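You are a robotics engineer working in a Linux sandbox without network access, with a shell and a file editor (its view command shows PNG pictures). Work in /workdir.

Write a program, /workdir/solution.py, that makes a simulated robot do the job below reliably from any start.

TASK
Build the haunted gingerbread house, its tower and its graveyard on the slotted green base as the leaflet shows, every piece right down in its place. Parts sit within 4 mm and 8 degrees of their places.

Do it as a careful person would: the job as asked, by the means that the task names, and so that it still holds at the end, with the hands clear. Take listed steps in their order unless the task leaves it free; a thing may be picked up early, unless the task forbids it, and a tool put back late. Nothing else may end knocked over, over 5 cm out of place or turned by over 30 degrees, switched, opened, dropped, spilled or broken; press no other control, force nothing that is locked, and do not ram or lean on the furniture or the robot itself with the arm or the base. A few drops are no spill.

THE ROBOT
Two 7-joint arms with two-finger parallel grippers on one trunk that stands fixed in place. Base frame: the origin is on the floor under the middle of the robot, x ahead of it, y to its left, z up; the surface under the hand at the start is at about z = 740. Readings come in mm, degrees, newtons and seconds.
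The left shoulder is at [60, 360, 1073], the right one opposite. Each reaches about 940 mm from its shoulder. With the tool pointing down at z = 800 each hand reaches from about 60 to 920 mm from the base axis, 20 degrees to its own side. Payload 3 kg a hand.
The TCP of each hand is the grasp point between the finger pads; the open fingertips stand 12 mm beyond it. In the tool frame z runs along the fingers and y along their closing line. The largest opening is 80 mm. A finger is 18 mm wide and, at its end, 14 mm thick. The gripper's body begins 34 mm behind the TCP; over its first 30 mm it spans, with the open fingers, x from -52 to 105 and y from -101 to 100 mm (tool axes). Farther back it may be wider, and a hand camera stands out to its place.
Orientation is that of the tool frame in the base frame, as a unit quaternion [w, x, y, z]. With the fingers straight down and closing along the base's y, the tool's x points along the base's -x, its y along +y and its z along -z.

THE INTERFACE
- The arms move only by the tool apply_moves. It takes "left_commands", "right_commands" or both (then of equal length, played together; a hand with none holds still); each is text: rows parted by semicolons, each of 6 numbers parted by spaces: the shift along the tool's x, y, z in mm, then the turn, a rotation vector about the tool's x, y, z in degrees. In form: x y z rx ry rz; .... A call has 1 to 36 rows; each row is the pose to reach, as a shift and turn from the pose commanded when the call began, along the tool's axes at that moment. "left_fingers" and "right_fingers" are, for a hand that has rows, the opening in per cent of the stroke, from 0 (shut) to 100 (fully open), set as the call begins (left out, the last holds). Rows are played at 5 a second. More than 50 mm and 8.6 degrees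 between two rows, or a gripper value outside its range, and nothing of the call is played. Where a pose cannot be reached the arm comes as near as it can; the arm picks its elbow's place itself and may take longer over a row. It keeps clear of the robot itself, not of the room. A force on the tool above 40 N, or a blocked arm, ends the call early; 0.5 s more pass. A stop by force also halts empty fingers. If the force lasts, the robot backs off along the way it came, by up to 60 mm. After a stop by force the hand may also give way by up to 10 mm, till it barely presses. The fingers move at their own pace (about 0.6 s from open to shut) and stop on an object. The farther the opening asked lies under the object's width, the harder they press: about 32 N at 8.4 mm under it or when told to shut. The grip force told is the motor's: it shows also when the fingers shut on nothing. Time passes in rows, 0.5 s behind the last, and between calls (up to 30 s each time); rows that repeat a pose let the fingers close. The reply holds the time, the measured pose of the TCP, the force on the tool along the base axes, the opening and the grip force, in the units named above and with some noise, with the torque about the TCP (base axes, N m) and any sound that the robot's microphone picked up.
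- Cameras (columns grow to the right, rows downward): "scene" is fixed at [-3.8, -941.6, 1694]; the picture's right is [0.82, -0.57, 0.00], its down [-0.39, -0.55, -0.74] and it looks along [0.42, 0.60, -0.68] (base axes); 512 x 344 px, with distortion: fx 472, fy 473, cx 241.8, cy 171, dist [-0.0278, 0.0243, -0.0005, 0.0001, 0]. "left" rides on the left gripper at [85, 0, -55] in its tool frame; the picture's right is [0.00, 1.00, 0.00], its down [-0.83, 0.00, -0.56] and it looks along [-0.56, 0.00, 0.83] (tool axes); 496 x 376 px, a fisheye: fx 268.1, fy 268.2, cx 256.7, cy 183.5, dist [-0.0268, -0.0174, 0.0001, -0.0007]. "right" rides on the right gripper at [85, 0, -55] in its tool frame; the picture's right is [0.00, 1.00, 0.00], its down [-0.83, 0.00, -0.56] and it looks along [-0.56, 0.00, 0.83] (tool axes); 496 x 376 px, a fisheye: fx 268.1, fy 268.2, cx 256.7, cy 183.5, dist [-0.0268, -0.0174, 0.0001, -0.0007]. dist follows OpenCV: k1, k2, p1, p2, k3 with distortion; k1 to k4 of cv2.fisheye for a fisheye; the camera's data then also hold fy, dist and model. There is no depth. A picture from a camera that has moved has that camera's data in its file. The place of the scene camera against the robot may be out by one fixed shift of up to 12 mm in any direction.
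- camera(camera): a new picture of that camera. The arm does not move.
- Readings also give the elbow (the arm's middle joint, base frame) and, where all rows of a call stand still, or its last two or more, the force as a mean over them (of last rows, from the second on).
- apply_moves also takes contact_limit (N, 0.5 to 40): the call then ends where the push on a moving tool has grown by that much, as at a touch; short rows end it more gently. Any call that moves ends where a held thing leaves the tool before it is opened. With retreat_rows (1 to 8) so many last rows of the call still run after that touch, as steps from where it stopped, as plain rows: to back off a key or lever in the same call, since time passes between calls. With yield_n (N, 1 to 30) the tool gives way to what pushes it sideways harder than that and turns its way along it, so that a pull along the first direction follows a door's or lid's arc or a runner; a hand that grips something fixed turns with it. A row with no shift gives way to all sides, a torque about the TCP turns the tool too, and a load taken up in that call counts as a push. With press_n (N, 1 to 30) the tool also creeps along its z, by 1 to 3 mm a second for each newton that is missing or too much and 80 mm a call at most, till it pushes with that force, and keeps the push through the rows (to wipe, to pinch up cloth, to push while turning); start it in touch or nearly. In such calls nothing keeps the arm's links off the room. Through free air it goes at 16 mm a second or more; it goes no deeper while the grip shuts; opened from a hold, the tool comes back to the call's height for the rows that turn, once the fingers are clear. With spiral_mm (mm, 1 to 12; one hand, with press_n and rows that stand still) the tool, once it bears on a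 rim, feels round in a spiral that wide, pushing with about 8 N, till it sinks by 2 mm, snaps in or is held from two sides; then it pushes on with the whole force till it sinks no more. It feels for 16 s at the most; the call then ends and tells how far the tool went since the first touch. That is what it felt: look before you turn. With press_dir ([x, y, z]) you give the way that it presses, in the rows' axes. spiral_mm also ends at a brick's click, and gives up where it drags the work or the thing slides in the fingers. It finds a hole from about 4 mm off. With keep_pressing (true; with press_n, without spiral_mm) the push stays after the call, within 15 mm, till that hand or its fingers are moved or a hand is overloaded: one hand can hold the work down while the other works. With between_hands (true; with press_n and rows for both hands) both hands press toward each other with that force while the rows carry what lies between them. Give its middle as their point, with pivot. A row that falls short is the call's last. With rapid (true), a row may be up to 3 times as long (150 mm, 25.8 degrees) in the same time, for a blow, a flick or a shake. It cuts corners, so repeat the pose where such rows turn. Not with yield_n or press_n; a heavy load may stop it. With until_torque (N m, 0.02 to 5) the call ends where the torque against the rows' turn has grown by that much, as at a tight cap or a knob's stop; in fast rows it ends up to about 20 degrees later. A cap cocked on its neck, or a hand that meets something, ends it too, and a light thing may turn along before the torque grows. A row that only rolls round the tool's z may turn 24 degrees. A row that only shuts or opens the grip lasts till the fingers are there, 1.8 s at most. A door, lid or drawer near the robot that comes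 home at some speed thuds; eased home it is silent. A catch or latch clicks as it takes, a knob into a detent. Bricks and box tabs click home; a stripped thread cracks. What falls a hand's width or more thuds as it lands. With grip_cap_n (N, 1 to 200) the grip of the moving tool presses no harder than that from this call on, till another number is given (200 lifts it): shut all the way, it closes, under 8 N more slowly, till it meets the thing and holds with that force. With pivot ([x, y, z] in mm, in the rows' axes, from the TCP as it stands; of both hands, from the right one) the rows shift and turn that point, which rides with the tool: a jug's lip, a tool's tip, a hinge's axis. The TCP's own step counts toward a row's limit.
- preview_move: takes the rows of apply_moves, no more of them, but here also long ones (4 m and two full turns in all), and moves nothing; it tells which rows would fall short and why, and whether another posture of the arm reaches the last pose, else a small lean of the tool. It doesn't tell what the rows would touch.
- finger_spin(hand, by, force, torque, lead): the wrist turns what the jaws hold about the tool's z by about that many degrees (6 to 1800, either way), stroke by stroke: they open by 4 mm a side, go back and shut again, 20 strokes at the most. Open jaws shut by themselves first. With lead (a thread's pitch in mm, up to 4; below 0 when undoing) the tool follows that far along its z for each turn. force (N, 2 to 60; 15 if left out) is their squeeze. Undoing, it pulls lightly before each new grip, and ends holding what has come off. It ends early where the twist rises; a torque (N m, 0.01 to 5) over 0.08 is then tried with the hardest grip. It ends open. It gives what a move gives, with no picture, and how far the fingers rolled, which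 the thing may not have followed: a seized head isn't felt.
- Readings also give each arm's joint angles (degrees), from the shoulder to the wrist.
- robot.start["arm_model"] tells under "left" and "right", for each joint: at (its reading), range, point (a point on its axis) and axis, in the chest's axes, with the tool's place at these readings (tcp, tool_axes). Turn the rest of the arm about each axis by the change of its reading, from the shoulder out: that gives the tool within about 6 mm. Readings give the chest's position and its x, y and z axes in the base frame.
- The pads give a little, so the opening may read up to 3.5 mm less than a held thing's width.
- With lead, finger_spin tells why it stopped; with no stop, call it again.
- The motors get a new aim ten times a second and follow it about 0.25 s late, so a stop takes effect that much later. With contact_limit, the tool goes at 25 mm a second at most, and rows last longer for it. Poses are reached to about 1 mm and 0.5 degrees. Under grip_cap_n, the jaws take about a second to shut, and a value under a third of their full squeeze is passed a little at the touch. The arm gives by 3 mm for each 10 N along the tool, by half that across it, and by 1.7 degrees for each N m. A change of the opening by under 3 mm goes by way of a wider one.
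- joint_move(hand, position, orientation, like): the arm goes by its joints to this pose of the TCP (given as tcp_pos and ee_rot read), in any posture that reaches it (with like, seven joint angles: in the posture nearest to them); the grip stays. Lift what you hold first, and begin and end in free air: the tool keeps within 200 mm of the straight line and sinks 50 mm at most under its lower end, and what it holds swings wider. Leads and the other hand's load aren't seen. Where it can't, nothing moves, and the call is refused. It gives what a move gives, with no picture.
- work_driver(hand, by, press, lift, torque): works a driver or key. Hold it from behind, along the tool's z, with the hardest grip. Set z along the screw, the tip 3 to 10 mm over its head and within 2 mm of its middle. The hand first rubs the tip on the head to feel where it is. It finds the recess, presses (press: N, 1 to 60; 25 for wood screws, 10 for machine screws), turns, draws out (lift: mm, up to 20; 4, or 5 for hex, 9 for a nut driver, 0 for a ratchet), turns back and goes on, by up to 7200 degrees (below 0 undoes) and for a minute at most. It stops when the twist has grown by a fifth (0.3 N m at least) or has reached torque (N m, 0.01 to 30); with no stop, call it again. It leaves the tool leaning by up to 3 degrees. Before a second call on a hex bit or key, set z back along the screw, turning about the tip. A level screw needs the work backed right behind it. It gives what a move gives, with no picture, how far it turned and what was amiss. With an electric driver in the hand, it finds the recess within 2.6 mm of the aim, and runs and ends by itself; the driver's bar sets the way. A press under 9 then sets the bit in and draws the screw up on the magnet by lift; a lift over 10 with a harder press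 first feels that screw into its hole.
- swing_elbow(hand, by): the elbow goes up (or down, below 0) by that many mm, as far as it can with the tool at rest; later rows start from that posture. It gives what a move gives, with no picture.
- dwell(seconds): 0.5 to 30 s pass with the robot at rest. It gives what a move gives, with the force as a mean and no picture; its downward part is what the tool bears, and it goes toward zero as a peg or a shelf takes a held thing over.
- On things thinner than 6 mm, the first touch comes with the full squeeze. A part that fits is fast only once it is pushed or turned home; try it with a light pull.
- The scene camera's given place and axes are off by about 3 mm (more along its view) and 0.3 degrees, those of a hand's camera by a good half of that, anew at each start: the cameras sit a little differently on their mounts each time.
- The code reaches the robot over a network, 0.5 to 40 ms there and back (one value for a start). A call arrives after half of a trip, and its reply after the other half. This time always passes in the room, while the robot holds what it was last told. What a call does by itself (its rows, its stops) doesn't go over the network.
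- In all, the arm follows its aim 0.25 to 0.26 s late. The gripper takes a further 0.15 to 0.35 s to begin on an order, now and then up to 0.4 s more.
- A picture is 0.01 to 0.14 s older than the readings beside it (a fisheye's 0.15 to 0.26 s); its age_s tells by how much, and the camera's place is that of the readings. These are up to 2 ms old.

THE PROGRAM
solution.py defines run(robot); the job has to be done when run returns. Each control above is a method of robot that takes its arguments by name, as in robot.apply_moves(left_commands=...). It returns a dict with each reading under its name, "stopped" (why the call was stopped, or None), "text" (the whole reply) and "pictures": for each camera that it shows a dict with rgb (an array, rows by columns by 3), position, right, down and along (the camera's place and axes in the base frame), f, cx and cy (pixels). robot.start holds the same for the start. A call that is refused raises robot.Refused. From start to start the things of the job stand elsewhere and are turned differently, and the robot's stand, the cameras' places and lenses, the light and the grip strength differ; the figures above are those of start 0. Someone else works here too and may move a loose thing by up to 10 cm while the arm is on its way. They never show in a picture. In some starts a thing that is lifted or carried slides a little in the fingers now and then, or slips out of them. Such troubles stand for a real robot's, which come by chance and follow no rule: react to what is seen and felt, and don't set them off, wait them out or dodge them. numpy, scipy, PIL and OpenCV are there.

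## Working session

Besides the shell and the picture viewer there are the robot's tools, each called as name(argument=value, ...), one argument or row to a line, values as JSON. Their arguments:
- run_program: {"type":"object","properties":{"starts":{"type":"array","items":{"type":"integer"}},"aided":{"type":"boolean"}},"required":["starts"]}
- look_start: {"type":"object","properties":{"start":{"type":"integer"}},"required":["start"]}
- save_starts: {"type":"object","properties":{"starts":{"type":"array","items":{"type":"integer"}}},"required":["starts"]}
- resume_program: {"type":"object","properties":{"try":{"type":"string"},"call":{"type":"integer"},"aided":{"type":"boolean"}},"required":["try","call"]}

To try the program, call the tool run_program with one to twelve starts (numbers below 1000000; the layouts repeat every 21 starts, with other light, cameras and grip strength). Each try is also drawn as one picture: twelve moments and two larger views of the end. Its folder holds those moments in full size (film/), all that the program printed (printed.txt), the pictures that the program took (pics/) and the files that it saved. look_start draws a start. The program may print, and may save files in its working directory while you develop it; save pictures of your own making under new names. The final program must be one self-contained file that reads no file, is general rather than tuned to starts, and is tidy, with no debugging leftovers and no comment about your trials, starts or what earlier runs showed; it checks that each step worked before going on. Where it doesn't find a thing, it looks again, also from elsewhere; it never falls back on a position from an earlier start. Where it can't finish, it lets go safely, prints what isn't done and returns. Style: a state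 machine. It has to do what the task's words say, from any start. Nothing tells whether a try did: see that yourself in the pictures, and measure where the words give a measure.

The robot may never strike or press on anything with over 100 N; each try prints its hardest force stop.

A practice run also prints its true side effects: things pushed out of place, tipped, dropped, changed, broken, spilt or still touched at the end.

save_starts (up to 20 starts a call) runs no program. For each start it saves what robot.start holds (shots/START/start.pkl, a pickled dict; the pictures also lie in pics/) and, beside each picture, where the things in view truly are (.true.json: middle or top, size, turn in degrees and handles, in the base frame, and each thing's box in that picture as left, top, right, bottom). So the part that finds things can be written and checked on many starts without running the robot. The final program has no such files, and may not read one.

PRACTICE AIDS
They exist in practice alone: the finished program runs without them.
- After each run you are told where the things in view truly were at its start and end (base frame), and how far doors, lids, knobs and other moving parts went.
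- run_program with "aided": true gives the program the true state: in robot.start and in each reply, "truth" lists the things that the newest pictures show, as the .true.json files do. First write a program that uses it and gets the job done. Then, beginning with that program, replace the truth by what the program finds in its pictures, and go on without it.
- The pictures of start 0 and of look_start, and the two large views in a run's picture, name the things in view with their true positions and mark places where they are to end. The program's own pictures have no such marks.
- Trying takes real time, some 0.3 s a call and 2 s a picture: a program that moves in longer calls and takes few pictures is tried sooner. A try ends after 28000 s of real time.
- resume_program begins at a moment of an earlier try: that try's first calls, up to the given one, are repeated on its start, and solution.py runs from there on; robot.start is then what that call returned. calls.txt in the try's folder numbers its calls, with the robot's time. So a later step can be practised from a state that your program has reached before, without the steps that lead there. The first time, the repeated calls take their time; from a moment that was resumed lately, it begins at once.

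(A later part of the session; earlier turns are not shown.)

```bash
cd /workdir/dev; cat src/30_arm.py src/40_world.py
```

```text
# ----------------------------------------------------------------------------------------------
# The robot's body
# ----------------------------------------------------------------------------------------------

HANDS = ("left", "right")
OTHER = {"left": "right", "right": "left"}
STROKE = 80.0
DOWN = turn(y=180)
# The hand's camera in the tool's frame; its axes are the picture's right, down and line of sight.
LENS = pose_of((85, 0, -55), np.array([[0, 1, 0], [-0.8263, 0, -0.5632], [-0.5632, 0, 0.8263]]).T)

# Boxes (x, y, z ranges in the tool's frame): a finger, with y counted from its pad, and the hand.
FINGER = [((-9, 9), (0, 13.4), (-4.5, 12.4)), ((-10, 10), (8, 19.5), (-13, -4.5)), ((-10.5, 10.5), (10, 26), (-34, -13))]
PALM = [((-18, 18), (-96, 96), (-42, -34)), ((-22, 22), (-103, 103), (-78, -40)), ((-30, 30), (-103, 103), (-105, -78)),
        ((-52, -22), (-16, 16), (-82, -43)), ((74, 110), (-14, 14), (-80, -45)), ((28, 76), (-6, 6), (-97, -66)),
        ((-45, 45), (-45, 45), (-200, -100)), ((0, 80), (-80, 0), (-150, -105)), ((-8, 8), (-100, -45), (-122, -105))]
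HAND_BALLS = np.array([(0, 0, -12, 30), (0, -72, -70, 45), (0, -25, -70, 48), (0, 25, -70, 48), (0, 72, -70, 45),
                       (0, -40, -10, 28), (0, 40, -10, 28), (90, 0, -63, 26), (-35, 0, -62, 30), (0, 0, -140, 55),
                       (45, -45, -128, 40)], float)
PAD_Z, TIP_Z, APPROACH, STAND_OFF, BERTH, SLACK = 4.0, 12.4, 40.0, 150.0, 42.0, 11.0
MIRROR = np.array([1, -1, 1])


def gripper_boxes(gap, sweep=0.0):
    """The low and high corners of the gripper's boxes, drawn out backwards by sweep."""
    finger = np.array(FINGER, float) + [[0], [gap / 2], [0]]
    boxes = np.sort(np.concatenate([finger, finger * MIRROR[:, None], PALM]), axis=2)
    return boxes[..., 0] - (0, 0, sweep), boxes[..., 1]


def box_depth(points, boxes):
    """How deep each point lies in the boxes (below zero: outside)."""
    low, high = boxes
    return np.minimum(points[:, None] - low, high - points[:, None]).min(2).max(1)


def box_skin(boxes, spacing, sweep=0.0):
    """Points on the outside of these boxes, drawn out backwards by sweep."""
    low, high = np.array(boxes, float)[..., 0] - (0, 0, sweep), np.array(boxes, float)[..., 1]
    points = np.array([point for a, b in zip(low, high) for point in product(
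        *(np.linspace(u, v, 1 + int(np.ceil((v - u) / spacing))) for u, v in zip(a, b)))])
    return points[box_depth(points, (low, high)) < 0.1]


FINGER_SKIN, PALM_SKIN = box_skin(FINGER, 4.5), box_skin(PALM[:6], 9)
WRIST_SKIN = box_skin(PALM[6:], 20)


@dataclass
class Grasps:
    """All grasps of a kind: the tool's poses in the part's frame by side and number, the part's
    width between the pads and the cost by number."""
    tools: np.ndarray
    widths: np.ndarray
    costs: np.ndarray


def pad_points(kind, heading, lean):
    """Where on the pads (x, z, cost) a hold may lie with the tool at this lean: in their middle; from the
    side also at their tips, and on a panel's rim at their corners, as a lying part needs."""
    points, tilt = [(0, PAD_Z, 0)], np.radians(90 - abs(lean))
    if kind.sides > 2 and 60 <= abs(lean) <= 150:
        points.append((0, PAD_Z + 4, 1.6))
    if kind.sides == 2 and kind.peg and heading == ALONG and 35 < abs(lean) < 145:
        inset = min(9, 1.2 / max(abs(np.sin(tilt)), 0.01))
        points.append(((9 - inset) * np.sign(lean * tilt), TIP_Z - (2.4 - inset * abs(np.sin(tilt))) / np.cos(tilt),
                       2 + 3 * abs(tilt)))
    return points


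@cache
def grasps_of(kind):
    """Each hold of the kind, with the tool leaning about the closing line as far as it can."""
    found = []
    leans = range(-180, 180, 15 if kind.sides == ROUND else 10)
    for (middle, heading, slant, cost), lean in product(kind.holds, leans):
        for x, z, price in pad_points(kind, heading, lean):
            tool = shift(*middle) @ turn(y=slant) @ turn(z=heading) @ turn(y=lean) @ DOWN @ shift(-x, 0, -z)
            skin = carry(inverse(tool), kind.shape.skin)
            pinched = skin[(np.abs(skin[:, [0, 2]] - (0, PAD_Z)) < 9).all(1), 1]
            if len(pinched) < 4:
                continue
            width, aside = np.ptp(pinched), (pinched.max() + pinched.min()) / 2
            if width < STROKE - 4 and box_depth(skin - (0, aside, 0), gripper_boxes(width + 3, APPROACH)).max() < -1:
                found.append((tool @ shift(y=aside), width, cost + price))
    tools, widths, costs = map(np.array, zip(*found))
    return Grasps(np.array([kind.twist(side) @ tools for side in range(kind.sides)]), widths, costs)


def gripper_gaps(width, tools, widths):
    """The gaps between a gripper at the origin and one at each of these poses, as both come and go along their
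    fingers and open these by the slack from their widths."""
    low, high = gripper_boxes(0, STAND_OFF)
    outward = np.outer(np.repeat([1, -1, 0], [len(FINGER), len(FINGER), len(PALM)]), (0, 1, 0))
    halves, middles = (high - low) / 2 + np.abs(outward) * SLACK / 4, (high + low) / 2 + outward * SLACK / 4
    theirs = tools[:, :3, :3].transpose(0, 2, 1)
    own = np.broadcast_to(np.eye(3), theirs.shape)
    axes = unit(np.concatenate([own, theirs, np.cross(own[:, :, None], theirs[:, None]).reshape(-1, 9, 3)], 1))
    here, there, own_reach, their_reach = map(np.float32, (
        axes @ (middles + outward * width / 2).T, axes @ carry(tools, middles + outward * widths[:, None, None] / 2).swapaxes(1, 2),
        np.abs(axes) @ halves.T, np.abs(axes @ tools[:, :3, :3]) @ halves.T))
    return (np.abs(here[..., None] - there[:, :, None]) - own_reach[..., None] - their_reach[:, :, None]).max(1).min((1, 2))


class Arm:
    """An arm's kinematics, from the robot's own description. Works on many postures at once. Its rival
    is the other arm when parked, as balls."""

    def __init__(self, model, chest):
        self.at = np.array(model["at"], float)
        self.low, self.high = np.array(model["range"], float).T
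        self.points = carry(chest, np.array(model["point"], float))
        self.axes = unit(np.array(model["axis"], float)) @ chest[:3, :3].T
        tool_axes = Rotation.from_matrix(np.array(model["tool_axes"], float).T).as_matrix()
        self.tool = chest @ pose_of(model["tcp"], tool_axes)
        self.shoulder = self.points[0]
        self.roll_sign = np.sign(self.axes[6] @ self.tool[:3, 2])
        self.home = self.solve((shift(370, 1.45 * self.shoulder[1], 1080) @ DOWN)[None])[0][0]
        self.trunk = np.array([(*(self.shoulder - (0, 0, drop)), 110) for drop in (0, 150, 300)])
        self.rival = None

    def forward(self, joints):
        """The tool's poses, and a point on each joint's axis with that axis."""
        moved = np.tile(np.eye(4), (len(joints), 1, 1))
        points, axes = [], []
        for point, axis, change in zip(self.points, self.axes, np.radians(joints - self.at).T):
            points.append(moved[:, :3, :3] @ point + moved[:, :3, 3])
            axes.append(moved[:, :3, :3] @ axis)
            cross = np.cross(np.eye(3), axis)
            step = np.tile(np.eye(4), (len(joints), 1, 1))
            step[:, :3, :3] += np.sin(change)[:, None, None] * cross + (1 - np.cos(change))[:, None, None] * (cross @ cross)
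            step[:, :3, 3] = point - step[:, :3, :3] @ point
            moved = moved @ step
        return moved @ self.tool, np.stack(points, 1), np.stack(axes, 1)

    def step_towards(self, joints, goals, ease):
        """One damped step towards the goals that also eases the elbow up. Returns joints and misses."""
        tools, points, axes = self.forward(joints)
        twist = Rotation.from_matrix(goals[:, :3, :3] @ tools[:, :3, :3].transpose(0, 2, 1)).as_rotvec()
        error = np.hstack([(goals[:, :3, 3] - tools[:, :3, 3]) / 300, twist])
        miss = np.linalg.norm(error, axis=1)
        error *= np.minimum(1, 0.4 / np.maximum(miss, 1e-9))[:, None]
        rates = np.concatenate([np.cross(axes, tools[:, None, :3, 3] - points) / 300, axes], 2)
        wish = -ease * np.radians(joints) * (0, 0, 1, 0, 0.3, 0, 0)
        stiffness = rates.transpose(0, 2, 1) @ rates + (1e-4 + 0.05 * miss ** 2)[:, None, None] * np.eye(6)
        wanted = error - (wish[:, None] @ rates)[:, 0]
        change = (rates @ np.linalg.solve(stiffness, wanted[..., None]))[..., 0] + wish
        joints = joints + np.degrees(np.clip(change, -0.4, 0.4))
        joints[:, :6] = np.clip(joints[:, :6], self.low[:6] + (4, 4, 4, 24, 4, 6), self.high[:6] - 4)
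        return joints, 300 * miss

    def solve(self, goals, joints=None):
        """An elbow-up posture for each goal, near the joints if given, and its strain (inf where the
        goal is out of reach)."""
        if not len(goals):
            return np.zeros((0, 7)), np.zeros(0)
        middle = (self.low[6] + self.high[6]) / 2
        if joints is None:
            reach = goals[:, :3, 3] - 200 * goals[:, :3, 2] - self.shoulder
            joints = np.tile([0.0, 25, 0, 105, 0, 50, 0], (len(goals), 1))
            joints[:, 0] = np.degrees(np.arctan2(reach[:, 1], reach[:, 0])) * np.sign(self.axes[0, 2])
            off = self.forward(joints)[0][:, :3, :3].transpose(0, 2, 1) @ goals[:, :3, :3]
            joints[:, 6] = self.roll_sign * np.degrees(np.arctan2(off[:, 1, 0] - off[:, 0, 1], off[:, 0, 0] + off[:, 1, 1]))
            for _ in range(14):
                joints, _ = self.step_towards(joints, goals, 0.3)
            joints[:, 6] = (joints[:, 6] - middle + 180) % 360 - 180 + middle
        for _ in range(8):
            joints, miss = self.step_towards(joints, goals, 0.0)
        return joints, np.where(miss < 0.5, self.strain(joints), np.inf)

    def strain(self, joints):
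        """A cost for postures near full stretch, near a straight wrist or near a joint's end."""
        room = np.minimum(joints - self.low, self.high - joints)
        cost = (np.maximum(0, 62 - joints[:, 3]) / 20) ** 2 + (np.maximum(0, 22 - joints[:, 5]) / 16) ** 2
        cost += ((np.maximum(0, 30 - room) / 20) ** 2 * (1, 1, 1, 0.3, 1, 0, 1)).sum(1) + (joints[:, 4] / 150) ** 2
        return np.where((room[:, 6] > 7) & (joints[:, 3] > 37), cost, np.inf)

    def balls(self, joints):
        """Balls (x, y, z, radius) that cover the arm, from the upper arm to the wrist."""
        tools, points, _ = self.forward(joints)
        elbow, wrist = points[:, 3], points[:, 4]
        head = tools[:, :3, 3] - 207 * tools[:, :3, 2]
        chain = [((self.shoulder + elbow) / 2, 80), (elbow, 95), (wrist, 68), (head, 55)]
        chain += [(elbow + share * (wrist - elbow), 72) for share in (0.3, 0.55, 0.8)]
        return np.stack([np.column_stack([middle, np.full(len(tools), radius)]) for middle, radius in chain], 1)

    def all_balls(self, joints):
        """Balls that cover the arm and its hand."""
        hand = np.tile(HAND_BALLS, (len(joints), 1, 1))
        hand[..., :3] = carry(self.forward(joints)[0], HAND_BALLS[:, :3])
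        return np.concatenate([self.balls(joints), hand], 1)


def arms_of(start):
    """The two arms, from the robot's first reading."""
    chest = pose_of(start["chest position"], np.array(start["chest axes"]).T)
    arms = {hand: Arm(start["arm_model"][hand], chest) for hand in HANDS}
    for hand, arm in arms.items():
        arms[OTHER[hand]].rival = arm.all_balls(arm.home[None])[0] + (0, 0, 0, BERTH)
    return arms


def ball_gap(sets, balls):
    """The gap between each set of balls and these balls."""
    return (np.linalg.norm(sets[..., None, :3] - balls[:, :3], axis=-1) - sets[..., None, 3] - balls[:, 3]).min((-1, -2))


# ----------------------------------------------------------------------------------------------
# What is on the table
# ----------------------------------------------------------------------------------------------

@dataclass(eq=False)
class Thing:
    """Something on the table. Its pose is None while it has not been seen, and doubt is how far
    that pose may be out. A seated part has its tab or peg in a slot or hole; faced is how
    clearly its marks have been seen; a fallen part may lie anyhow. What is no part always stands at
    its level. Misgrips are the tool's poses at which it could not be picked up, and stopovers
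    counts how often it has been let go short of its place."""
    name: str
    shape: Shape
    kind: Kind = None
    pose: np.ndarray = None
    doubt: float = 0.0
    seated: bool = False
    level: float = None
    faced: float = 0.0
    fallen: bool = False
    misgrips: list = field(default_factory=list)
    stopovers: int = 0

    @property
    def middle(self):
        return carry(self.pose, self.shape.middle)


def laid_on(heights, points, poses):
    """The poses moved up or down until one of the points, given in their frames, touches these heights."""
    points, poses = carry(poses, points), poses.copy()
    poses[..., 2, 3] += (heights(points) - points[..., 2]).max(-1)
    return poses


class World:
    """The things and places of the job, and the path along which the base has yet to be drawn."""

    def __init__(self):
        self.path = []
        self.base, self.bench = Thing("base", BASE, level=BASE_Z), Thing("bench", BENCH, level=RACK_Z)
        self.leaflet = Thing("leaflet", LEAFLET, doubt=4, level=TABLE_Z)
        self.places = leaflet_places()
        self.racks = [Place(0, name, shift(x, y), "bench") for name, x, y in RACK_SLOTS + RACK_HOLES]
        self.parts = [Thing(place.kind, KINDS[place.kind].shape, KINDS[place.kind]) for place in self.places]

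    def seen(self, *but):
        things = [self.base, self.bench, self.leaflet] + self.parts
        return [thing for thing in things if thing.pose is not None and thing not in but]

    def copy(self):
        things = [self.base, self.bench, self.leaflet] + self.parts
        return deepcopy(self, {id(fixed): fixed for thing in things for fixed in (thing.shape, thing.kind)})

    def open_places(self):
        return [place for place in self.places if place.part is None]

    def spare_parts(self, kind=None):
        """The parts, of this kind if one is named, that are not yet in a place of the leaflet."""
        return [part for part in self.parts
                if kind in (None, part.name) and all(place.part is not part for place in self.places)]

    def fill(self, place, part):
        """Notes that the part stands in this place, where it has been seen but upright and right down."""
        goal = self.goal(place)
        heading = yaw_of(part.pose)
        if part.kind.sides != ROUND and part.kind.peg:
            heading = yaw_of(goal) + 360 / part.kind.sides * round((heading - yaw_of(goal)) * part.kind.sides / 360)
        place.part, part.pose = part, shift(*part.pose[:2, 3], goal[2, 3]) @ turn(z=heading)

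    def reopen(self, part):
        for place in self.places:
            if place.part is part:
                place.part = None

    def below(self, place):
        """The place of the part that bears this one, if a part does."""
        return next((other for other in self.places if other.kind == place.on), None)

    def bears(self, place):
        """Whether a part has been put on or over the part of this place."""
        return any(other.part and (other.on == place.kind or (other.kind == "roof" and place.step < other.step))
                   for other in self.places)

    def ground(self, place):
        """The base or the bench, whichever bears this place."""
        return self.base if place.step else self.bench

    def goal(self, place):
        """The pose that the part of this place is to have, as things stand now."""
        below = self.below(place)
        if below is None:
            return self.ground(place).pose @ place.pose
        goal = self.goal(below) @ place.pose
        if below.part is not None:
            goal[:2, 3] = (below.part.pose @ place.pose)[:2, 3]
            if place.on == "roof":
                goal = goal @ turn(z=(yaw_of(below.part.pose) - yaw_of(goal) + 45) % 90 - 45)
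        return goal

    def floor(self, points):
        """The height of the table, mat, rack or base under each point."""
        height = np.full(points.shape[:-1], TABLE_Z)
        for slab in (self.bench, self.base):
            for solid in slab.shape.solids if slab.pose is not None else ():
                local, low, high = carry(inverse(slab.pose), points), solid.corners.min(0), solid.corners.max(0)
                over = ((local[..., :2] > low[:2]) & (local[..., :2] < high[:2])).all(-1)
                height[over] = np.maximum(height[over], slab.pose[2, 3] + high[2])
        return height

    def laid_down(self, shape, poses):
        return laid_on(self.floor, shape.corners, poses)

    def sockets(self, part):
        """The free slots and holes of the racks and the base in which the part can stand."""
        others = [other.pose[:3, 3] for other in self.seen(part) if other.kind]
        return [place for place in self.racks + self.places
                if place.on in ("base", "bench") and part.kind.fits(KINDS[place.kind].peg)
                and all(np.linalg.norm(other - self.goal(place)[:3, 3]) > 20 for other in others)]

    def borne_by(self, ground):
        """The parts that are seated on the base, or those on the bench."""
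        seated = [part for part in self.seen() if part.seated]
        over = [np.abs(carry(inverse(self.base.pose), part.pose[:3, 3])) < BASE.corners.max(0) for part in seated]
        return [part for part, (x, y, _) in zip(seated, over) if (x and y) == (ground is self.base)]

    def put_ground(self, ground, pose):
        """Gives the base or the bench a new pose; what is seated on it goes along."""
        for part in self.borne_by(ground):
            part.pose = pose @ inverse(ground.pose) @ part.pose
        ground.pose = pose


@lru_cache(maxsize=64)
def heights_of(shape, pose_bytes, doubt):
    """The shape's top as seen from above, on a millimetre grid, and that grid's first corner."""
    pose = np.frombuffer(pose_bytes).reshape(4, 4)
    corners, ceiling = carry(pose, shape.corners)[:, :2], 2000.0
    low, high = np.floor(corners.min(0) - doubt).astype(int), np.ceil(corners.max(0) + doubt).astype(int) + 1
    grid = np.mgrid[low[0]:high[0], low[1]:high[1]].reshape(2, -1).T
    eyes = carry(inverse(pose), np.column_stack([grid, np.full(len(grid), ceiling)]))
    depth = np.min([solid.entry(eyes, -pose[2:3, :3]) for solid in shape.solids], axis=0)
    heights = np.maximum(ceiling - depth, 0).reshape(high - low).astype(np.float32)
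    return cv2.dilate(heights, cv2.getStructuringElement(cv2.MORPH_ELLIPSE, (2 * doubt + 1,) * 2)), low


class Terrain:
    """The heights of the table and of these things on it, to keep the robot clear of them."""
    CORNER, CELLS, MARGINS = np.array([200, -850]), np.array([1050, 1600]), (0, 1, 2, 3, 5, 7, 10, 14, 20)

    def __init__(self, things):
        heights = np.full(self.CELLS, 4 * TABLE_Z, np.int16)
        for thing in things:
            patch, low = heights_of(thing.shape, thing.pose.tobytes(), round(thing.doubt))
            (x, y), (width, depth) = np.clip(low - self.CORNER, 0, self.CELLS - patch.shape), patch.shape
            heights[x:x + width, y:y + depth] = np.maximum(heights[x:x + width, y:y + depth], 4 * patch)
        self.layers = [heights]
        for margin in range(1, self.MARGINS[-1] + 1):
            heights = cv2.dilate(heights, cv2.getStructuringElement(cv2.MORPH_CROSS if margin % 2 else cv2.MORPH_RECT, (3, 3)))
            if margin in self.MARGINS:
                self.layers.append(heights)

    def cells(self, points):
        return tuple(np.moveaxis(np.clip(np.rint(points[..., :2] - self.CORNER).astype(int), 0, self.CELLS - 1), -1, 0))

    def heights(self, points):
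        return self.layers[0][self.cells(points)] / 4

    def room(self, points):
        """For each set of points (the last two axes), its distance from the terrain, up to 20 mm."""
        sets = points.reshape(-1, *points.shape[-2:])
        which, number = np.nonzero(sets[..., 2] < self.layers[0].max() / 4 + self.MARGINS[-1])
        near = sets[which, number]
        x, y = self.cells(near)
        each, doubtful = np.full(len(near), -np.inf), np.arange(len(near))
        for margin, layer in zip(self.MARGINS[::-1], self.layers[::-1]):
            doubtful = doubtful[each[doubtful] < margin]
            above = near[doubtful, 2] - layer[x[doubtful], y[doubtful]] / 4
            each[doubtful] = np.maximum(each[doubtful], np.minimum(margin, above))
        room = np.full(len(sets), float(self.MARGINS[-1]))
        np.minimum.at(room, which, each)
        return room.reshape(points.shape[:-2])

    def finger_room(self, tools, gaps):
        finger = FINGER_SKIN + np.multiply.outer(np.broadcast_to(gaps, len(tools)) / 2, (0, 1, 0))[:, None]
        return self.room(carry(tools, np.concatenate([finger, finger * MIRROR], 1)))

    def arm_room(self, tools, balls):
        """The room around the hand, less its fingers, and around the arm."""
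        under = (balls[:, :, None, :3] + balls[:, :, None, 3:] * UNDERSIDE).reshape(-1, balls.shape[1] * len(UNDERSIDE), 3)
        return np.min([self.room(carry(tools, PALM_SKIN)) - 3.5, self.room(carry(tools, WRIST_SKIN)) - 7,
                       self.room(under) - 5], axis=0)


UNDERSIDE = np.vstack([[(0, 0, -1)]] + [np.column_stack([circle(np.cos(dip), 10), np.full(10, -np.sin(dip))])
                                        for dip in (0, 0.5, 1)])


# ----------------------------------------------------------------------------------------------
# How to take hold of a part and where to put it
# ----------------------------------------------------------------------------------------------

@dataclass
class Stances:
    """An arm at a part in one pose, for every grasp (by side and number): the tool's pose, the
    posture, and the cost and the fingers' opening for picking the part up and for letting it go."""
    tools: np.ndarray
    joints: np.ndarray
    pick_cost: np.ndarray
    pick_opening: np.ndarray
    put_cost: np.ndarray
    put_opening: np.ndarray


def crowding(room):
    """The cost of having so little room."""
    return np.where(room > 0.4, (np.maximum(0, 7 - room) / 3.5) ** 2, np.inf)


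def taking_costs(kind, grasp, width):
    """The cost of each grasp (by side and number) for taking a part over from a hand that holds it with this one."""
    grasps = grasps_of(kind)
    tools = inverse(grasp) @ grasps.tools
    angles = angle_between(tools[..., :3, 2], UP)
    costs = np.where((angles > 70) & (angles < 170), grasps.costs / 2 + (np.maximum(0, angles - 120) / 40) ** 2, np.inf)
    live = np.isfinite(costs)
    costs[live] += crowding(gripper_gaps(width, tools[live], np.broadcast_to(grasps.widths, live.shape)[live]) - 2)
    return costs


@cache
def passing_costs(kind):
    """The taking costs for each grasp of the kind's first side."""
    grasps = grasps_of(kind)
    return np.array([taking_costs(kind, *grasp) + cost / 2 for *grasp, cost in zip(grasps.tools[0], grasps.widths, grasps.costs)])


def stances(terrain, arm, grasps, pose, seated):
    tools, sides = (pose @ grasps.tools).reshape(-1, 4, 4), len(grasps.tools)
    widths = np.tile(grasps.widths, sides)
    lean = angle_between(tools[:, :3, 2], -UP)
    cost = np.where(lean < 86, np.tile(grasps.costs, sides) / 2 + (lean / 55) ** 2 + (np.maximum(0, lean - 62) / 10) ** 2, np.inf)
    if not seated:
        slant = np.degrees(np.arcsin(np.abs(tools[:, 2, 1]).clip(0, 1)))
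        cost += np.where(slant < 30, (slant / 12) ** 2, np.inf)
    joints, room = np.zeros((len(tools), 7)), np.zeros(len(tools))
    live = np.isfinite(cost)
    joints[live], strain = arm.solve(tools[live])
    cost[live] += np.maximum(strain, arm.solve(shift(z=APPROACH) @ tools[live], joints[live])[1])
    live = np.isfinite(cost)
    balls = arm.balls(joints[live])
    room[live] = np.minimum(terrain.arm_room(tools[live], balls), terrain.arm_room(tools[live] @ shift(z=-APPROACH), balls))
    live &= room > 0
    live[live] = ball_gap(arm.all_balls(joints[live]), arm.rival) > 45
    tables = []
    for slacks in (((18, 0), (11, 0.4), (7, 1.2)), ((10, 0), (6, 0.3), (3.5, 0.8))):
        costs = np.full((len(slacks), len(tools)), np.inf)
        openings = np.minimum(STROKE, widths + np.array(slacks)[:, :1])
        for n, (_, price) in enumerate(slacks):
            rooms = [terrain.finger_room(tools[live] @ shift(z=-back), gaps[live]) + 1.5
                     for back, gaps in ((0, widths), (0, openings[n]), (APPROACH / 2, openings[n]))]
            tight = np.where(np.min(rooms, axis=0) > 2, np.min(rooms + [room[live]], axis=0), 0)
            costs[n, live] = cost[live] + price + crowding(tight)
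        tables += [costs.min(0), openings[costs.argmin(0), np.arange(len(tools))]]
    return Stances(*(table.reshape(sides, -1, *table.shape[1:]) for table in [tools, joints] + tables))
```

```bash
cd /workdir/dev; cat src/50_body.py
```

```text
# ----------------------------------------------------------------------------------------------
# Moving the arms
# ----------------------------------------------------------------------------------------------

class Setback(Exception):
    """A step did not go as meant."""


ROW_SHIFT, ROW_TURN, CALL_ROWS = 45.0, 8.0, 36
SHORT = "the arm fell short"
JOINT_WEIGHTS = np.array([1.6, 1.4, 1.0, 1.0, 0.6, 0.6, 0.35])
DETOURS = np.array([(-back, 0, up) for back in (0, 50, 130, 250) for up in (0, 30, 70, 120, 180, 260)][1:], float)


def between(start, goal, step=ROW_SHIFT, swing=ROW_TURN):
    """Poses on the straight way from start to goal, a row apart; the last is the goal."""
    distance, angle = apart(start, goal)
    shares = np.linspace(0, 1, 1 + max(1, int(np.ceil(max(distance / step, angle / swing)))))[1:]
    spin = rotation_vector(start[:3, :3].T @ goal[:3, :3])
    return [shift(*(share * (goal - start)[:3, 3])) @ start @ turn(*(share * spin)) for share in shares]


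def as_rows(start, poses):
    steps = inverse(start) @ np.array(poses)
    rows = np.hstack([steps[:, :3, 3], rotation_vector(steps[:, :3, :3])])
    return "; ".join(" ".join(f"{value:.3f}" for value in row) for row in rows)


class Body:
    """The robot with its newest readings, what each hand holds (a part and its pose in the tool), and
    each hand's drift: the move from where it reads as being to where its camera last showed it to be."""

    def __init__(self, robot, world):
        self.robot, self.world, self.reading = robot, world, robot.start
        self.arms = arms_of(robot.start)
        self.loads, self.drifts = {hand: None for hand in HANDS}, {hand: np.eye(4) for hand in HANDS}

    def tool(self, hand):
        w, x, y, z = self.reading[f"{hand}_ee_rot"]
        return self.drifts[hand] @ pose_of(self.reading[f"{hand}_tcp_pos"], Rotation.from_quat([x, y, z, w]).as_matrix())

    def joints(self, hand):
        return self.arms[hand].solve(self.tool(hand)[None], np.array([self.reading[f"{hand}_joint angles"]]))[0][0]

    def gap(self, hand):
        return self.reading[f"{hand}_finger_gap"]

    def balls(self, hand):
        """Balls that cover this arm, with the berth that the robot gives it; also its load and their way down."""
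        balls = self.arms[hand].all_balls(self.joints(hand)[None])[0] + (0, 0, 0, BERTH)
        if self.loads[hand]:
            part, in_tool = self.loads[hand]
            balls = np.vstack([balls, [*carry(self.tool(hand) @ in_tool, part.shape.middle), part.shape.radius]])
            balls = np.vstack([balls, balls - (0, 0, APPROACH, 0)])
        return balls

    def place_loads(self):
        """Notes in the world where the parts in the hands now are."""
        for hand, load in self.loads.items():
            if load:
                load[0].pose = self.tool(hand) @ load[1]

    def terrain(self, *but):
        return Terrain(self.world.seen(*but, *(load[0] for load in self.loads.values() if load)))

    def play(self, hand, poses, opening=None, **options):
        """Takes the tool through these poses. Returns why it was stopped, if it was."""
        poses = list(poses)
        while poses:
            start = self.tool(hand)
            turns = np.linalg.norm(rotation_vector(start[:3, :3].T @ np.array(poses)[:CALL_ROWS - 1, :3, :3]), axis=1)
            count = max(1, (np.maximum.accumulate(turns) < 150).sum())
            call, poses = between(start, poses[0])[:-1][:1] + poses[:count], poses[count:]
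            orders = {f"{hand}_commands": as_rows(start, call), **options}
            if opening is not None:
                orders[f"{hand}_fingers"], opening = float(np.clip(100 * opening / STROKE, 0, 100)), None
            self.reading = self.robot.apply_moves(**orders)
            if self.reading["stopped"]:
                return self.reading["stopped"]
            if apart(self.tool(hand), call[-1])[0] > 25:
                return SHORT
        return None

    def slide(self, hand, goal, step=ROW_SHIFT, **options):
        """A straight move."""
        return self.play(hand, between(self.tool(hand), goal, step), **options)

    def settle(self, hand, goal, within):
        """Small moves until the tool reads as being at the goal."""
        for _ in range(3):
            distance, angle = apart(self.tool(hand), goal)
            if distance < within and angle < 2 * within:
                break
            self.slide(hand, goal, 15)

    def fingers(self, hand, opening):
        self.play(hand, [self.tool(hand)], opening)

    def rest(self):
        self.reading = self.robot.dwell(seconds=0.5)

    def room_along(self, hand, postures, terrain, others, gaps):
        """The room around the arm, its load and its hand, with each of these gaps, at each posture."""
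        arm = self.arms[hand]
        tools, balls = arm.forward(postures)[0], arm.all_balls(postures)
        rooms = [terrain.arm_room(tools, arm.balls(postures)) + 2, ball_gap(balls, others) - 10,
                 ball_gap(balls[:, -len(HAND_BALLS):], arm.trunk) - 10, *(terrain.finger_room(tools, gap) for gap in gaps)]
        if self.loads[hand]:
            part, in_tool = self.loads[hand]
            rooms.append(terrain.room(carry(tools @ in_tool, part.shape.skin[::2])))
        return np.min(rooms, axis=0)

    def route(self, hand, goal, terrain, gaps):
        """Legs of close postures that lead to the goal posture through free air, with a load low and over the
        bench; None if there are none."""
        arm, others = self.arms[hand], self.balls(OTHER[hand])
        ends = np.array([self.joints(hand), goal])
        end_tools = arm.forward(ends)[0]
        end_rooms = self.room_along(hand, ends, terrain, others, gaps)
        nodes = [ends, [arm.home, np.r_[arm.home[:6], ends[0, 6]], np.r_[arm.home[:6], ends[1, 6]]]]
        for joints, tool in zip(ends, end_tools):
            postures, strain = arm.solve(np.array([shift(*way) @ tool for way in DETOURS]), np.tile(joints, (len(DETOURS), 1)))
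            nodes.append(postures[np.isfinite(strain)])
        nodes = np.concatenate(nodes)

        def is_free(postures):
            away = np.linalg.norm(arm.forward(postures)[0][:, None, :3, 3] - end_tools[:, :3, 3], axis=2)
            wanted = np.minimum(14, (np.minimum(end_rooms, 10) - 1.5 + 0.08 * np.maximum(0, away - 40)).min(1))
            return self.room_along(hand, postures, terrain, others, gaps) >= wanted

        def leg(a, b):
            return np.linspace(nodes[a], nodes[b], 2 + int(np.linalg.norm((nodes[a] - nodes[b]) * JOINT_WEIGHTS) / 1.5))

        nodes = nodes[is_free(nodes) | (np.arange(len(nodes)) < 2)]
        lengths = 8 + np.linalg.norm((nodes[:, None] - nodes) * JOINT_WEIGHTS, axis=2)
        if self.loads[hand]:
            _, y, z = carry(inverse(self.world.bench.pose), arm.forward(nodes)[0][:, :3, 3]).T
            lengths += np.maximum(0, z) / 5 + 2 * np.maximum(0, -120 - y)
        checked = set()
        for _ in range(400):
            before = dijkstra(lengths, indices=1, return_predecessors=True)[1]
            if before[0] < 0:
                return None
            path = [0]
            while path[-1] != 1:
                path.append(before[path[-1]])
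            for a, b in zip(path, path[1:]):
                if (a, b) not in checked and not is_free(leg(a, b)).all():
                    lengths[a, b] = lengths[b, a] = 0
                    break
                checked.add((a, b))
            else:
                return [leg(a, b) for a, b in zip(path, path[1:])]
        return None

    def travel(self, hand, goal, opening=None, may_park=True):
        """Takes the arm to this posture through free air, moving the other arm away if need be."""
        terrain, gaps = self.terrain(), np.unique(np.linspace(self.gap(hand), opening or self.gap(hand), 3).round())
        crowded = ball_gap(self.arms[hand].all_balls(goal[None]), self.balls(OTHER[hand]))[0] < 20
        may_park &= not (self.is_parked(OTHER[hand]) or self.loads[OTHER[hand]])
        legs = None if crowded and may_park else self.route(hand, goal, terrain, gaps)
        if legs is None and may_park:
            self.park(OTHER[hand], goal is not self.arms[hand].home and not self.loads[hand])
            legs, may_park = self.route(hand, goal, terrain, gaps), False
        if legs is None:
            raise Setback(f"no free way for the {hand} arm")
        poses = [self.tool(hand)]
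        for leg in legs:
            tools = self.arms[hand].forward(leg)[0]
            paces = np.clip(self.room_along(hand, leg, terrain, self.balls(OTHER[hand]), gaps) / 18, 0.4, 1)
            for tool, beyond, pace in zip(tools, tools[1:], paces[1:]):
                distance, angle = apart(poses[-1], beyond)
                if distance > pace * ROW_SHIFT or angle > pace * ROW_TURN:
                    poses += between(poses[-1], tool)
            poses += between(poses[-1], tools[-1]) + [tools[-1]]
        tight = np.min([terrain.finger_room(np.array(poses), gap) for gap in gaps], axis=0) < 4
        begin = 1 + (tight.argmin() if len(gaps) > 1 and tight[0] else 0)
        stopped = self.play(hand, poses[1:begin]) or self.play(hand, poses[begin:-1] or poses[-1:], opening)
        if stopped == SHORT and may_park:
            self.park(OTHER[hand], False)
            self.travel(hand, goal, opening, False)
        elif stopped:
            raise Setback(f"the {hand} arm was stopped on its way: {stopped}")

    def is_parked(self, hand):
        return np.linalg.norm(self.tool(hand)[:3, 3] - self.arms[hand].forward(self.arms[hand].home[None])[0][0, :3, 3]) < 30

    def park(self, hand, may_park=True):
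        if not self.is_parked(hand):
            self.travel(hand, self.arms[hand].home, may_park=may_park)
```

```bash
cd /workdir/dev; cat src/90_builder.py
```

```text
# ----------------------------------------------------------------------------------------------
# The job
# ----------------------------------------------------------------------------------------------

class State(Enum):
    SURVEY = auto()
    PLAN = auto()
    FIND = auto()
    PICK = auto()
    DRAW = auto()
    LIFT = auto()
    CARRY = auto()
    HAND_OVER = auto()
    INSERT = auto()
    CHECK = auto()
    INSPECT = auto()
    RECOVER = auto()
    FINISH = auto()
    DONE = auto()


# Where a part may wait to be measured, in the frame of its goal.
HOVERS = [(x, y, z) for z in (22, 36, 60, 100) for x, y in ((0, 0), (0, 8), (0, -8), (8, 0), (-8, 0))]
TOUCH, PRESS = 6.0, 9.0
PATIENCE, MOST_STEPS = 3, 90


class Builder:
    """The state machine. Each state is a method that returns the next one."""

    def __init__(self, robot):
        self.world = World()
        self.body = Body(robot, self.world)
        self.eyes = Eyes(self.body)
        self.leg = self.origin = self.trusted = None
        self.early, self.barred, self.counts = [], [], Counter()

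    def run(self):
        state = State.SURVEY
        while state is not State.DONE:
            if self.count(len(self.world.open_places())) > MOST_STEPS:
                state = State.FINISH
            try:
                state = getattr(self, state.name.lower())()
            except (Setback, self.body.robot.Refused) as setback:
                print(f"{state.name.lower()}: {setback}")
                state = State.DONE if state is State.FINISH else State.RECOVER
        for place in self.world.open_places():
            print(f"not done: step {place.step}, {place.kind}")

    def count(self, event):
        """Counts an event and returns how often it has now happened."""
        self.counts[event] += 1
        return self.counts[event]

    def survey(self):
        """Finds everything, and the way along which the base has to be drawn, if it has."""
        world = self.world
        self.eyes.survey((-40, 0, 40)[self.count("survey") % 3])
        if any(part.pose is None for part in world.parts) and self.count(("missing", len(world.open_places()))) == 1:
            return State.SURVEY
        world.path = base_path(world, self.body.arms) if world.places[1].part is None and self.counts["draw"] < 3 else []
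        self.early = None
        return State.PLAN

    def plan(self):
        """Chooses the next leg: a part that is in the way, the base, or the leaflet's next part."""
        world, arms = self.world, self.body.arms
        if not world.open_places():
            return State.INSPECT
        if self.early is None:
            self.early = swept_parts(world) if world.path else shut_in(world, arms)
        while self.early:
            part = self.early[0]
            self.leg = part.pose is not None and self.count(part) < 6 and Ways(world, arms, part).leg_aside()
            if self.leg:
                return State.PICK
            self.early.remove(part)
        if world.path and world.places[0].part:
            self.leg = handle_leg(world, arms, world.places[0])
            if self.leg:
                return State.PICK
            world.path = []
        self.leg = best_leg(world, arms, world.open_places()[0])
        if self.leg:
            return State.PICK
        return State.SURVEY if self.count(("no way", world.open_places()[0])) < 4 else State.FINISH

    def find(self):
        """Looks for a part that is not where it was thought to be."""
        part, self.early, before = self.leg.part, None, self.leg.part.middle
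        self.world.reopen(part)
        if self.eyes.find_again(part):
            self.trusted = part if np.linalg.norm(part.middle - before) < 4 else None
            return State.PLAN
        part.pose, part.fallen = None, True
        return State.SURVEY

    def pick(self):
        """Checks from close by where the part is, and grips it."""
        body, leg = self.body, self.leg
        hand, part, planned = leg.hand, leg.part, gripped_pose(leg.part, leg.seating) @ leg.grasp
        hover = planned @ shift(z=-APPROACH)
        body.park(OTHER[hand])
        part.misgrips.append(planned)
        body.travel(hand, body.arms[hand].solve(hover[None], leg.joints[None])[0][0], leg.opening)
        part.misgrips.pop()
        if not self.eyes.confirm(part, self.eyes.look(hand)) and part is not self.trusted:
            return State.FIND
        tool = gripped_pose(part, leg.seating) @ leg.grasp
        distance, angle = apart(planned, tool)
        if distance > 5 or angle > 10:
            return State.PLAN
        met, self.trusted = self.reach_for(tool), None
        if not met:
            body.fingers(hand, 0)
        if met or not -5 < body.gap(hand) - leg.width < 3:
            print(f"pick: the fingers {'met something at' if met else 'did not close on'} the {part.name}")
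            part.misgrips.append(tool)
            part.fallen = not part.seated
            body.fingers(hand, leg.opening)
            body.slide(hand, hover, 15)
            return State.FIND
        offset = twisted(twist_of(inverse(tool) @ body.tool(hand)) * (1, 0, 1, 0, 1, 0))
        body.loads[hand], self.barred, self.counts["setback"] = (part, inverse(leg.grasp @ offset)), [], 0
        return State.DRAW if self.world.path and leg.place.part is part else State.LIFT

    def reach_for(self, tool):
        """Brings the open fingers to this pose, or by touch to just above the floor if they are to be that
        low. Returns why they were stopped before, if they were."""
        body, hand = self.body, self.leg.hand
        low = Terrain([self.world.bench, self.world.base]).finger_room(tool[None], self.leg.opening)[0] < 2.5
        met = body.slide(hand, tool @ shift(z=-28), 15) or body.slide(hand, shift(z=2 * low) @ tool, 5, contact_limit=TOUCH)
        if met:
            return met
        body.settle(hand, shift(z=2 * low) @ tool, 0.7)
        if low and body.slide(hand, shift(z=-3) @ tool, 1, contact_limit=2):
            body.slide(hand, shift(z=0.6) @ body.tool(hand))
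        return None

    def draw(self):
        """Draws the base along its path by the side wall in the hand."""
        body, world, hand = self.body, self.world, self.leg.hand
        handle = inverse(world.base.pose) @ body.tool(hand)
        self.count("draw")
        stopped = body.play(hand, [pose @ handle for pose in world.path], contact_limit=20)
        reached = body.tool(hand) @ inverse(handle)
        world.put_ground(world.base, shift(*reached[:2, 3], BASE_Z) @ turn(z=yaw_of(reached)))
        self.let_go(self.leg.opening)
        world.reopen(self.leg.part)
        if stopped:
            print(f"draw: the base did not go all the way: {stopped}")
        return State.SURVEY

    def lift(self):
        """Lifts the gripped part clear."""
        body, hand, part = self.body, self.leg.hand, self.leg.part
        self.origin = Place(0, part.name, inverse(self.world.bench.pose) @ part.pose, "bench", part.seated)
        part.seated, part.doubt = False, 0
        part.misgrips.append(body.tool(hand))
        body.play(hand, [shift(z=z) @ body.tool(hand) for z in (4, 10, 20, APPROACH)])
        self.keep_hold()
        part.misgrips, part.fallen = [], False
        return State.CARRY

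    def holds(self):
        """Whether the leg's part is in the fingers."""
        self.body.place_loads()
        return self.body.gap(self.leg.hand) > 3

    def keep_hold(self):
        if not self.holds():
            raise Setback(f"the {self.leg.part.name} has left the fingers")

    def goal(self):
        return self.world.goal(self.leg.place) @ self.leg.part.kind.twist(self.leg.twist)

    def take_aim(self):
        """Chooses how the part is let go as it now sits in the fingers, and another place if that has become hard."""
        ways, last, due = WaysOn(self.body, self.leg, self.barred), self.leg, self.world.open_places()[0]
        leg = last.place.on != "air" and ways.leg(last.place, None, heading_costs(last.part) if last.place is due else last.later)
        if not leg or leg.cost > last.cost + 5:
            leg = cheapest([leg, ways.first_leg(due) if due.kind == last.part.name else None]) or ways.leg_aside()
        leg = leg or cheapest([ways.leg(self.origin, None, 0)])
        if not leg:
            raise Setback(f"there is nowhere to put the {last.part.name} as it is held")
        self.leg = leg

    def hover_posture(self):
        """A posture that holds the part over its goal, with some room around it."""
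        body, hand, goal = self.body, self.leg.hand, self.goal()
        level = turn(z=yaw_of(goal))[:3, :3]
        tools = np.array([shift(*(level @ hover)) @ goal @ inverse(body.loads[hand][1]) for hover in HOVERS])
        postures, strains = body.arms[hand].solve(tools, np.tile(self.leg.joints, (len(tools), 1)))
        rooms = body.room_along(hand, postures, body.terrain(), body.arms[OTHER[hand]].trunk, [self.leg.width])
        return postures[np.where(np.isfinite(strains), np.minimum(rooms, 5), -np.inf).argmax()]

    def carry(self):
        """Brings the part over its goal, where both cameras measure the one against the other."""
        body, eyes, hand, part = self.body, self.eyes, self.leg.hand, self.leg.part
        self.take_aim()
        body.travel(hand, self.leg.joints if self.leg.next else self.hover_posture())
        self.keep_hold()
        watcher = eyes.move_to_see([OTHER[hand]], part, [unit(part.middle - eyes.lens(each)[:3, 3])
                                                         for each in (HANDS if self.counts["setback"] else [hand])])
        views = eyes.look(hand, *[watcher] * bool(watcher))
        self.keep_hold()
        ground, below = self.world.ground(self.leg.place), self.world.below(self.leg.place)
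        if not eyes.follow_ground(ground, views):
            raise Setback(f"the {ground.name} is not where it was")
        if below and not eyes.confirm(below.part, views, 150):
            if self.counts["setback"] >= PATIENCE - 1:
                self.world.reopen(below.part)
            raise Setback(f"the {below.kind} is not in its place")
        if not eyes.measure_load(hand, views) and not self.counts["setback"]:
            raise Setback(f"the {part.name} does not show in the fingers")
        self.take_aim()
        goal = self.goal()
        aside, angle = np.linalg.norm((goal - part.pose)[:2, 3]), apart(goal, part.pose)[1]
        if self.leg.next:
            return State.HAND_OVER
        return State.INSERT if aside < 14 and angle < 12 else State.CARRY

    def hand_over(self):
        """Holds the part out for the other hand, and lets go once that has closed on it."""
        body, part, giving, taking = self.body, self.leg.part, self.leg, self.leg.next
        body.travel(giving.hand, giving.joints)
        self.keep_hold()
        body.travel(taking.hand, taking.joints, taking.opening)
        tool = part.pose @ taking.grasp
        met = body.slide(taking.hand, tool @ shift(z=-APPROACH), 30) or body.slide(taking.hand, tool, 5, contact_limit=TOUCH)
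        if not met:
            body.fingers(taking.hand, 0)
        if met or not -5 < body.gap(taking.hand) - taking.width < 3:
            body.fingers(taking.hand, taking.opening)
            body.slide(taking.hand, tool @ shift(z=-STAND_OFF), 15)
            raise Setback(f"the {taking.hand} hand did not get hold of the {part.name}")
        self.let_go(giving.opening, STAND_OFF)
        self.leg, part.stopovers = taking, part.stopovers + 1
        body.loads[taking.hand] = part, inverse(taking.grasp)
        return State.CARRY

    def insert(self):
        """Lowers the part until it touches; if it is not down yet, presses and feels for the socket."""
        body, hand, part, socket = self.body, self.leg.hand, self.leg.part, self.leg.place.socket
        tool = self.goal() @ inverse(body.loads[hand][1])
        hover, above = body.tool(hand), shift(z=PEG + 3) @ tool

        def height():
            return body.tool(hand)[2, 3] - tool[2, 3]

        def press(**options):
            down = body.tool(hand)[:3, :3].T @ -UP
            body.play(hand, [body.tool(hand)], press_n=PRESS, press_dir=down.round(4).tolist(), **options)

        stopped = body.slide(hand, shift(z=max(height(), PEG + 6)) @ tool, 5, contact_limit=TOUCH)
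        stopped = stopped or body.slide(hand, above, 4, contact_limit=TOUCH)
        if not stopped:
            body.settle(hand, above, 0.3)
            body.slide(hand, shift(z=-4) @ tool, 2, contact_limit=TOUCH if socket else 3)
        self.keep_hold()
        if socket and PEG / 2 < height() < PEG + 4:
            press(spiral_mm=4)
        if socket and 2 < height() < PEG / 2:
            press()
        self.keep_hold()
        short = height()
        if short > PEG / 2:
            body.slide(hand, shift(z=hover[2, 3] - body.tool(hand)[2, 3]) @ body.tool(hand), 8)
            raise Setback(f"the {part.name} stopped {short:.0f} mm short")
        self.let_go(self.leg.opening)
        part.seated = socket
        return State.CHECK

    def let_go(self, opening, away=APPROACH):
        """Opens the fingers and draws them back, at least so far and until no piece of the part is between them."""
        body, hand = self.body, self.leg.hand
        skin = carry(body.loads[hand][1], self.leg.part.shape.skin)
        away = max(away, TIP_Z + 8 - skin[np.abs(skin[:, 0]) < 14, 2].min(initial=0))
        body.fingers(hand, opening)
        body.loads[hand] = None
        body.play(hand, [body.tool(hand) @ shift(z=-back) for back in (4, 12, *np.linspace(24, away, 1 + int(away / 20)))])

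    def check(self):
        """Looks whether the part that was let go sits right; only then is its place filled."""
        eyes, part, place = self.eyes, self.leg.part, self.leg.place
        if place is not self.world.open_places()[0]:
            part.stopovers, self.early = part.stopovers + 1, None
        if not place.socket:
            part.doubt = 2
            return State.PLAN
        views = eyes.look(*[hand for hand in HANDS if hand == self.leg.hand or not self.body.is_parked(hand)])
        eyes.follow_ground(self.world.ground(place), views)
        right = eyes.measure_seat(part, self.goal(), views)
        if right is None:
            part.fallen = True
            return State.FIND
        if not right:
            print(f"check: the {part.name} does not sit right")
        elif place is self.world.open_places()[0] and place.kind == part.name and self.faces_right(part, place):
            self.world.fill(place, part)
        return State.PLAN

    def faces_right(self, part, place):
        """Whether a part with one face looks the way that the leaflet shows, or can be turned no better."""
        if part.kind.faces > 1:
            return True
        part.faced = 0.0
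        self.eyes.find_face(part, [])
        return part.faced < FACED or self.count("face") > 3 or apart(part.pose, self.world.goal(place))[1] < 6

    def inspect(self):
        """Looks the finished work over. A part that no longer sits right is placed again."""
        world, eyes, views = self.world, self.eyes, []
        for _ in range(3):
            views += eyes.look_closely(world.base, views, distances=(300, 380))
        eyes.follow_ground(world.base, views)
        for place in world.places[::-1]:
            part = place.part
            verdict = judge(views, part.shape, part.pose, world.seen(part))
            if verdict.edges > LIKELY or verdict.seen < 100 or world.bears(place):
                continue
            if not eyes.measure_seat(part, part.pose, views):
                print(f"inspect: the {part.name} no longer sits right")
                world.reopen(part)
        return State.PLAN if world.open_places() and self.count("inspect") < 3 else State.FINISH

    def recover(self):
        """After a setback: goes on with the part if it is still held, else looks for it or at everything."""
        body = self.body
        body.rest()
        if not any(body.loads.values()):
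            return State.SURVEY
        if self.holds() and self.count("setback") < 3 * PATIENCE:
            self.barred += [self.leg.place] * (self.counts["setback"] % PATIENCE == 0)
            return State.CARRY
        part = self.leg.part
        self.set_down()
        part.pose, part.doubt, part.fallen = self.world.laid_down(part.shape, part.pose), 15, True
        return State.FIND

    def set_down(self):
        """Lowers what is still in the fingers until it touches, and lets go."""
        body, hand = self.body, self.leg.hand
        if self.holds():
            body.slide(hand, shift(z=-300) @ body.tool(hand), 5, contact_limit=3)
            body.place_loads()
            self.let_go(min(STROKE, body.gap(hand) + 10))
        else:
            body.loads[hand] = None
            body.fingers(hand, 12)

    def finish(self):
        """Lets go and takes the hands away."""
        if any(self.body.loads.values()):
            self.set_down()
        for hand in HANDS:
            self.body.park(hand)
        return State.DONE


def run(robot):
    Builder(robot).run()
```

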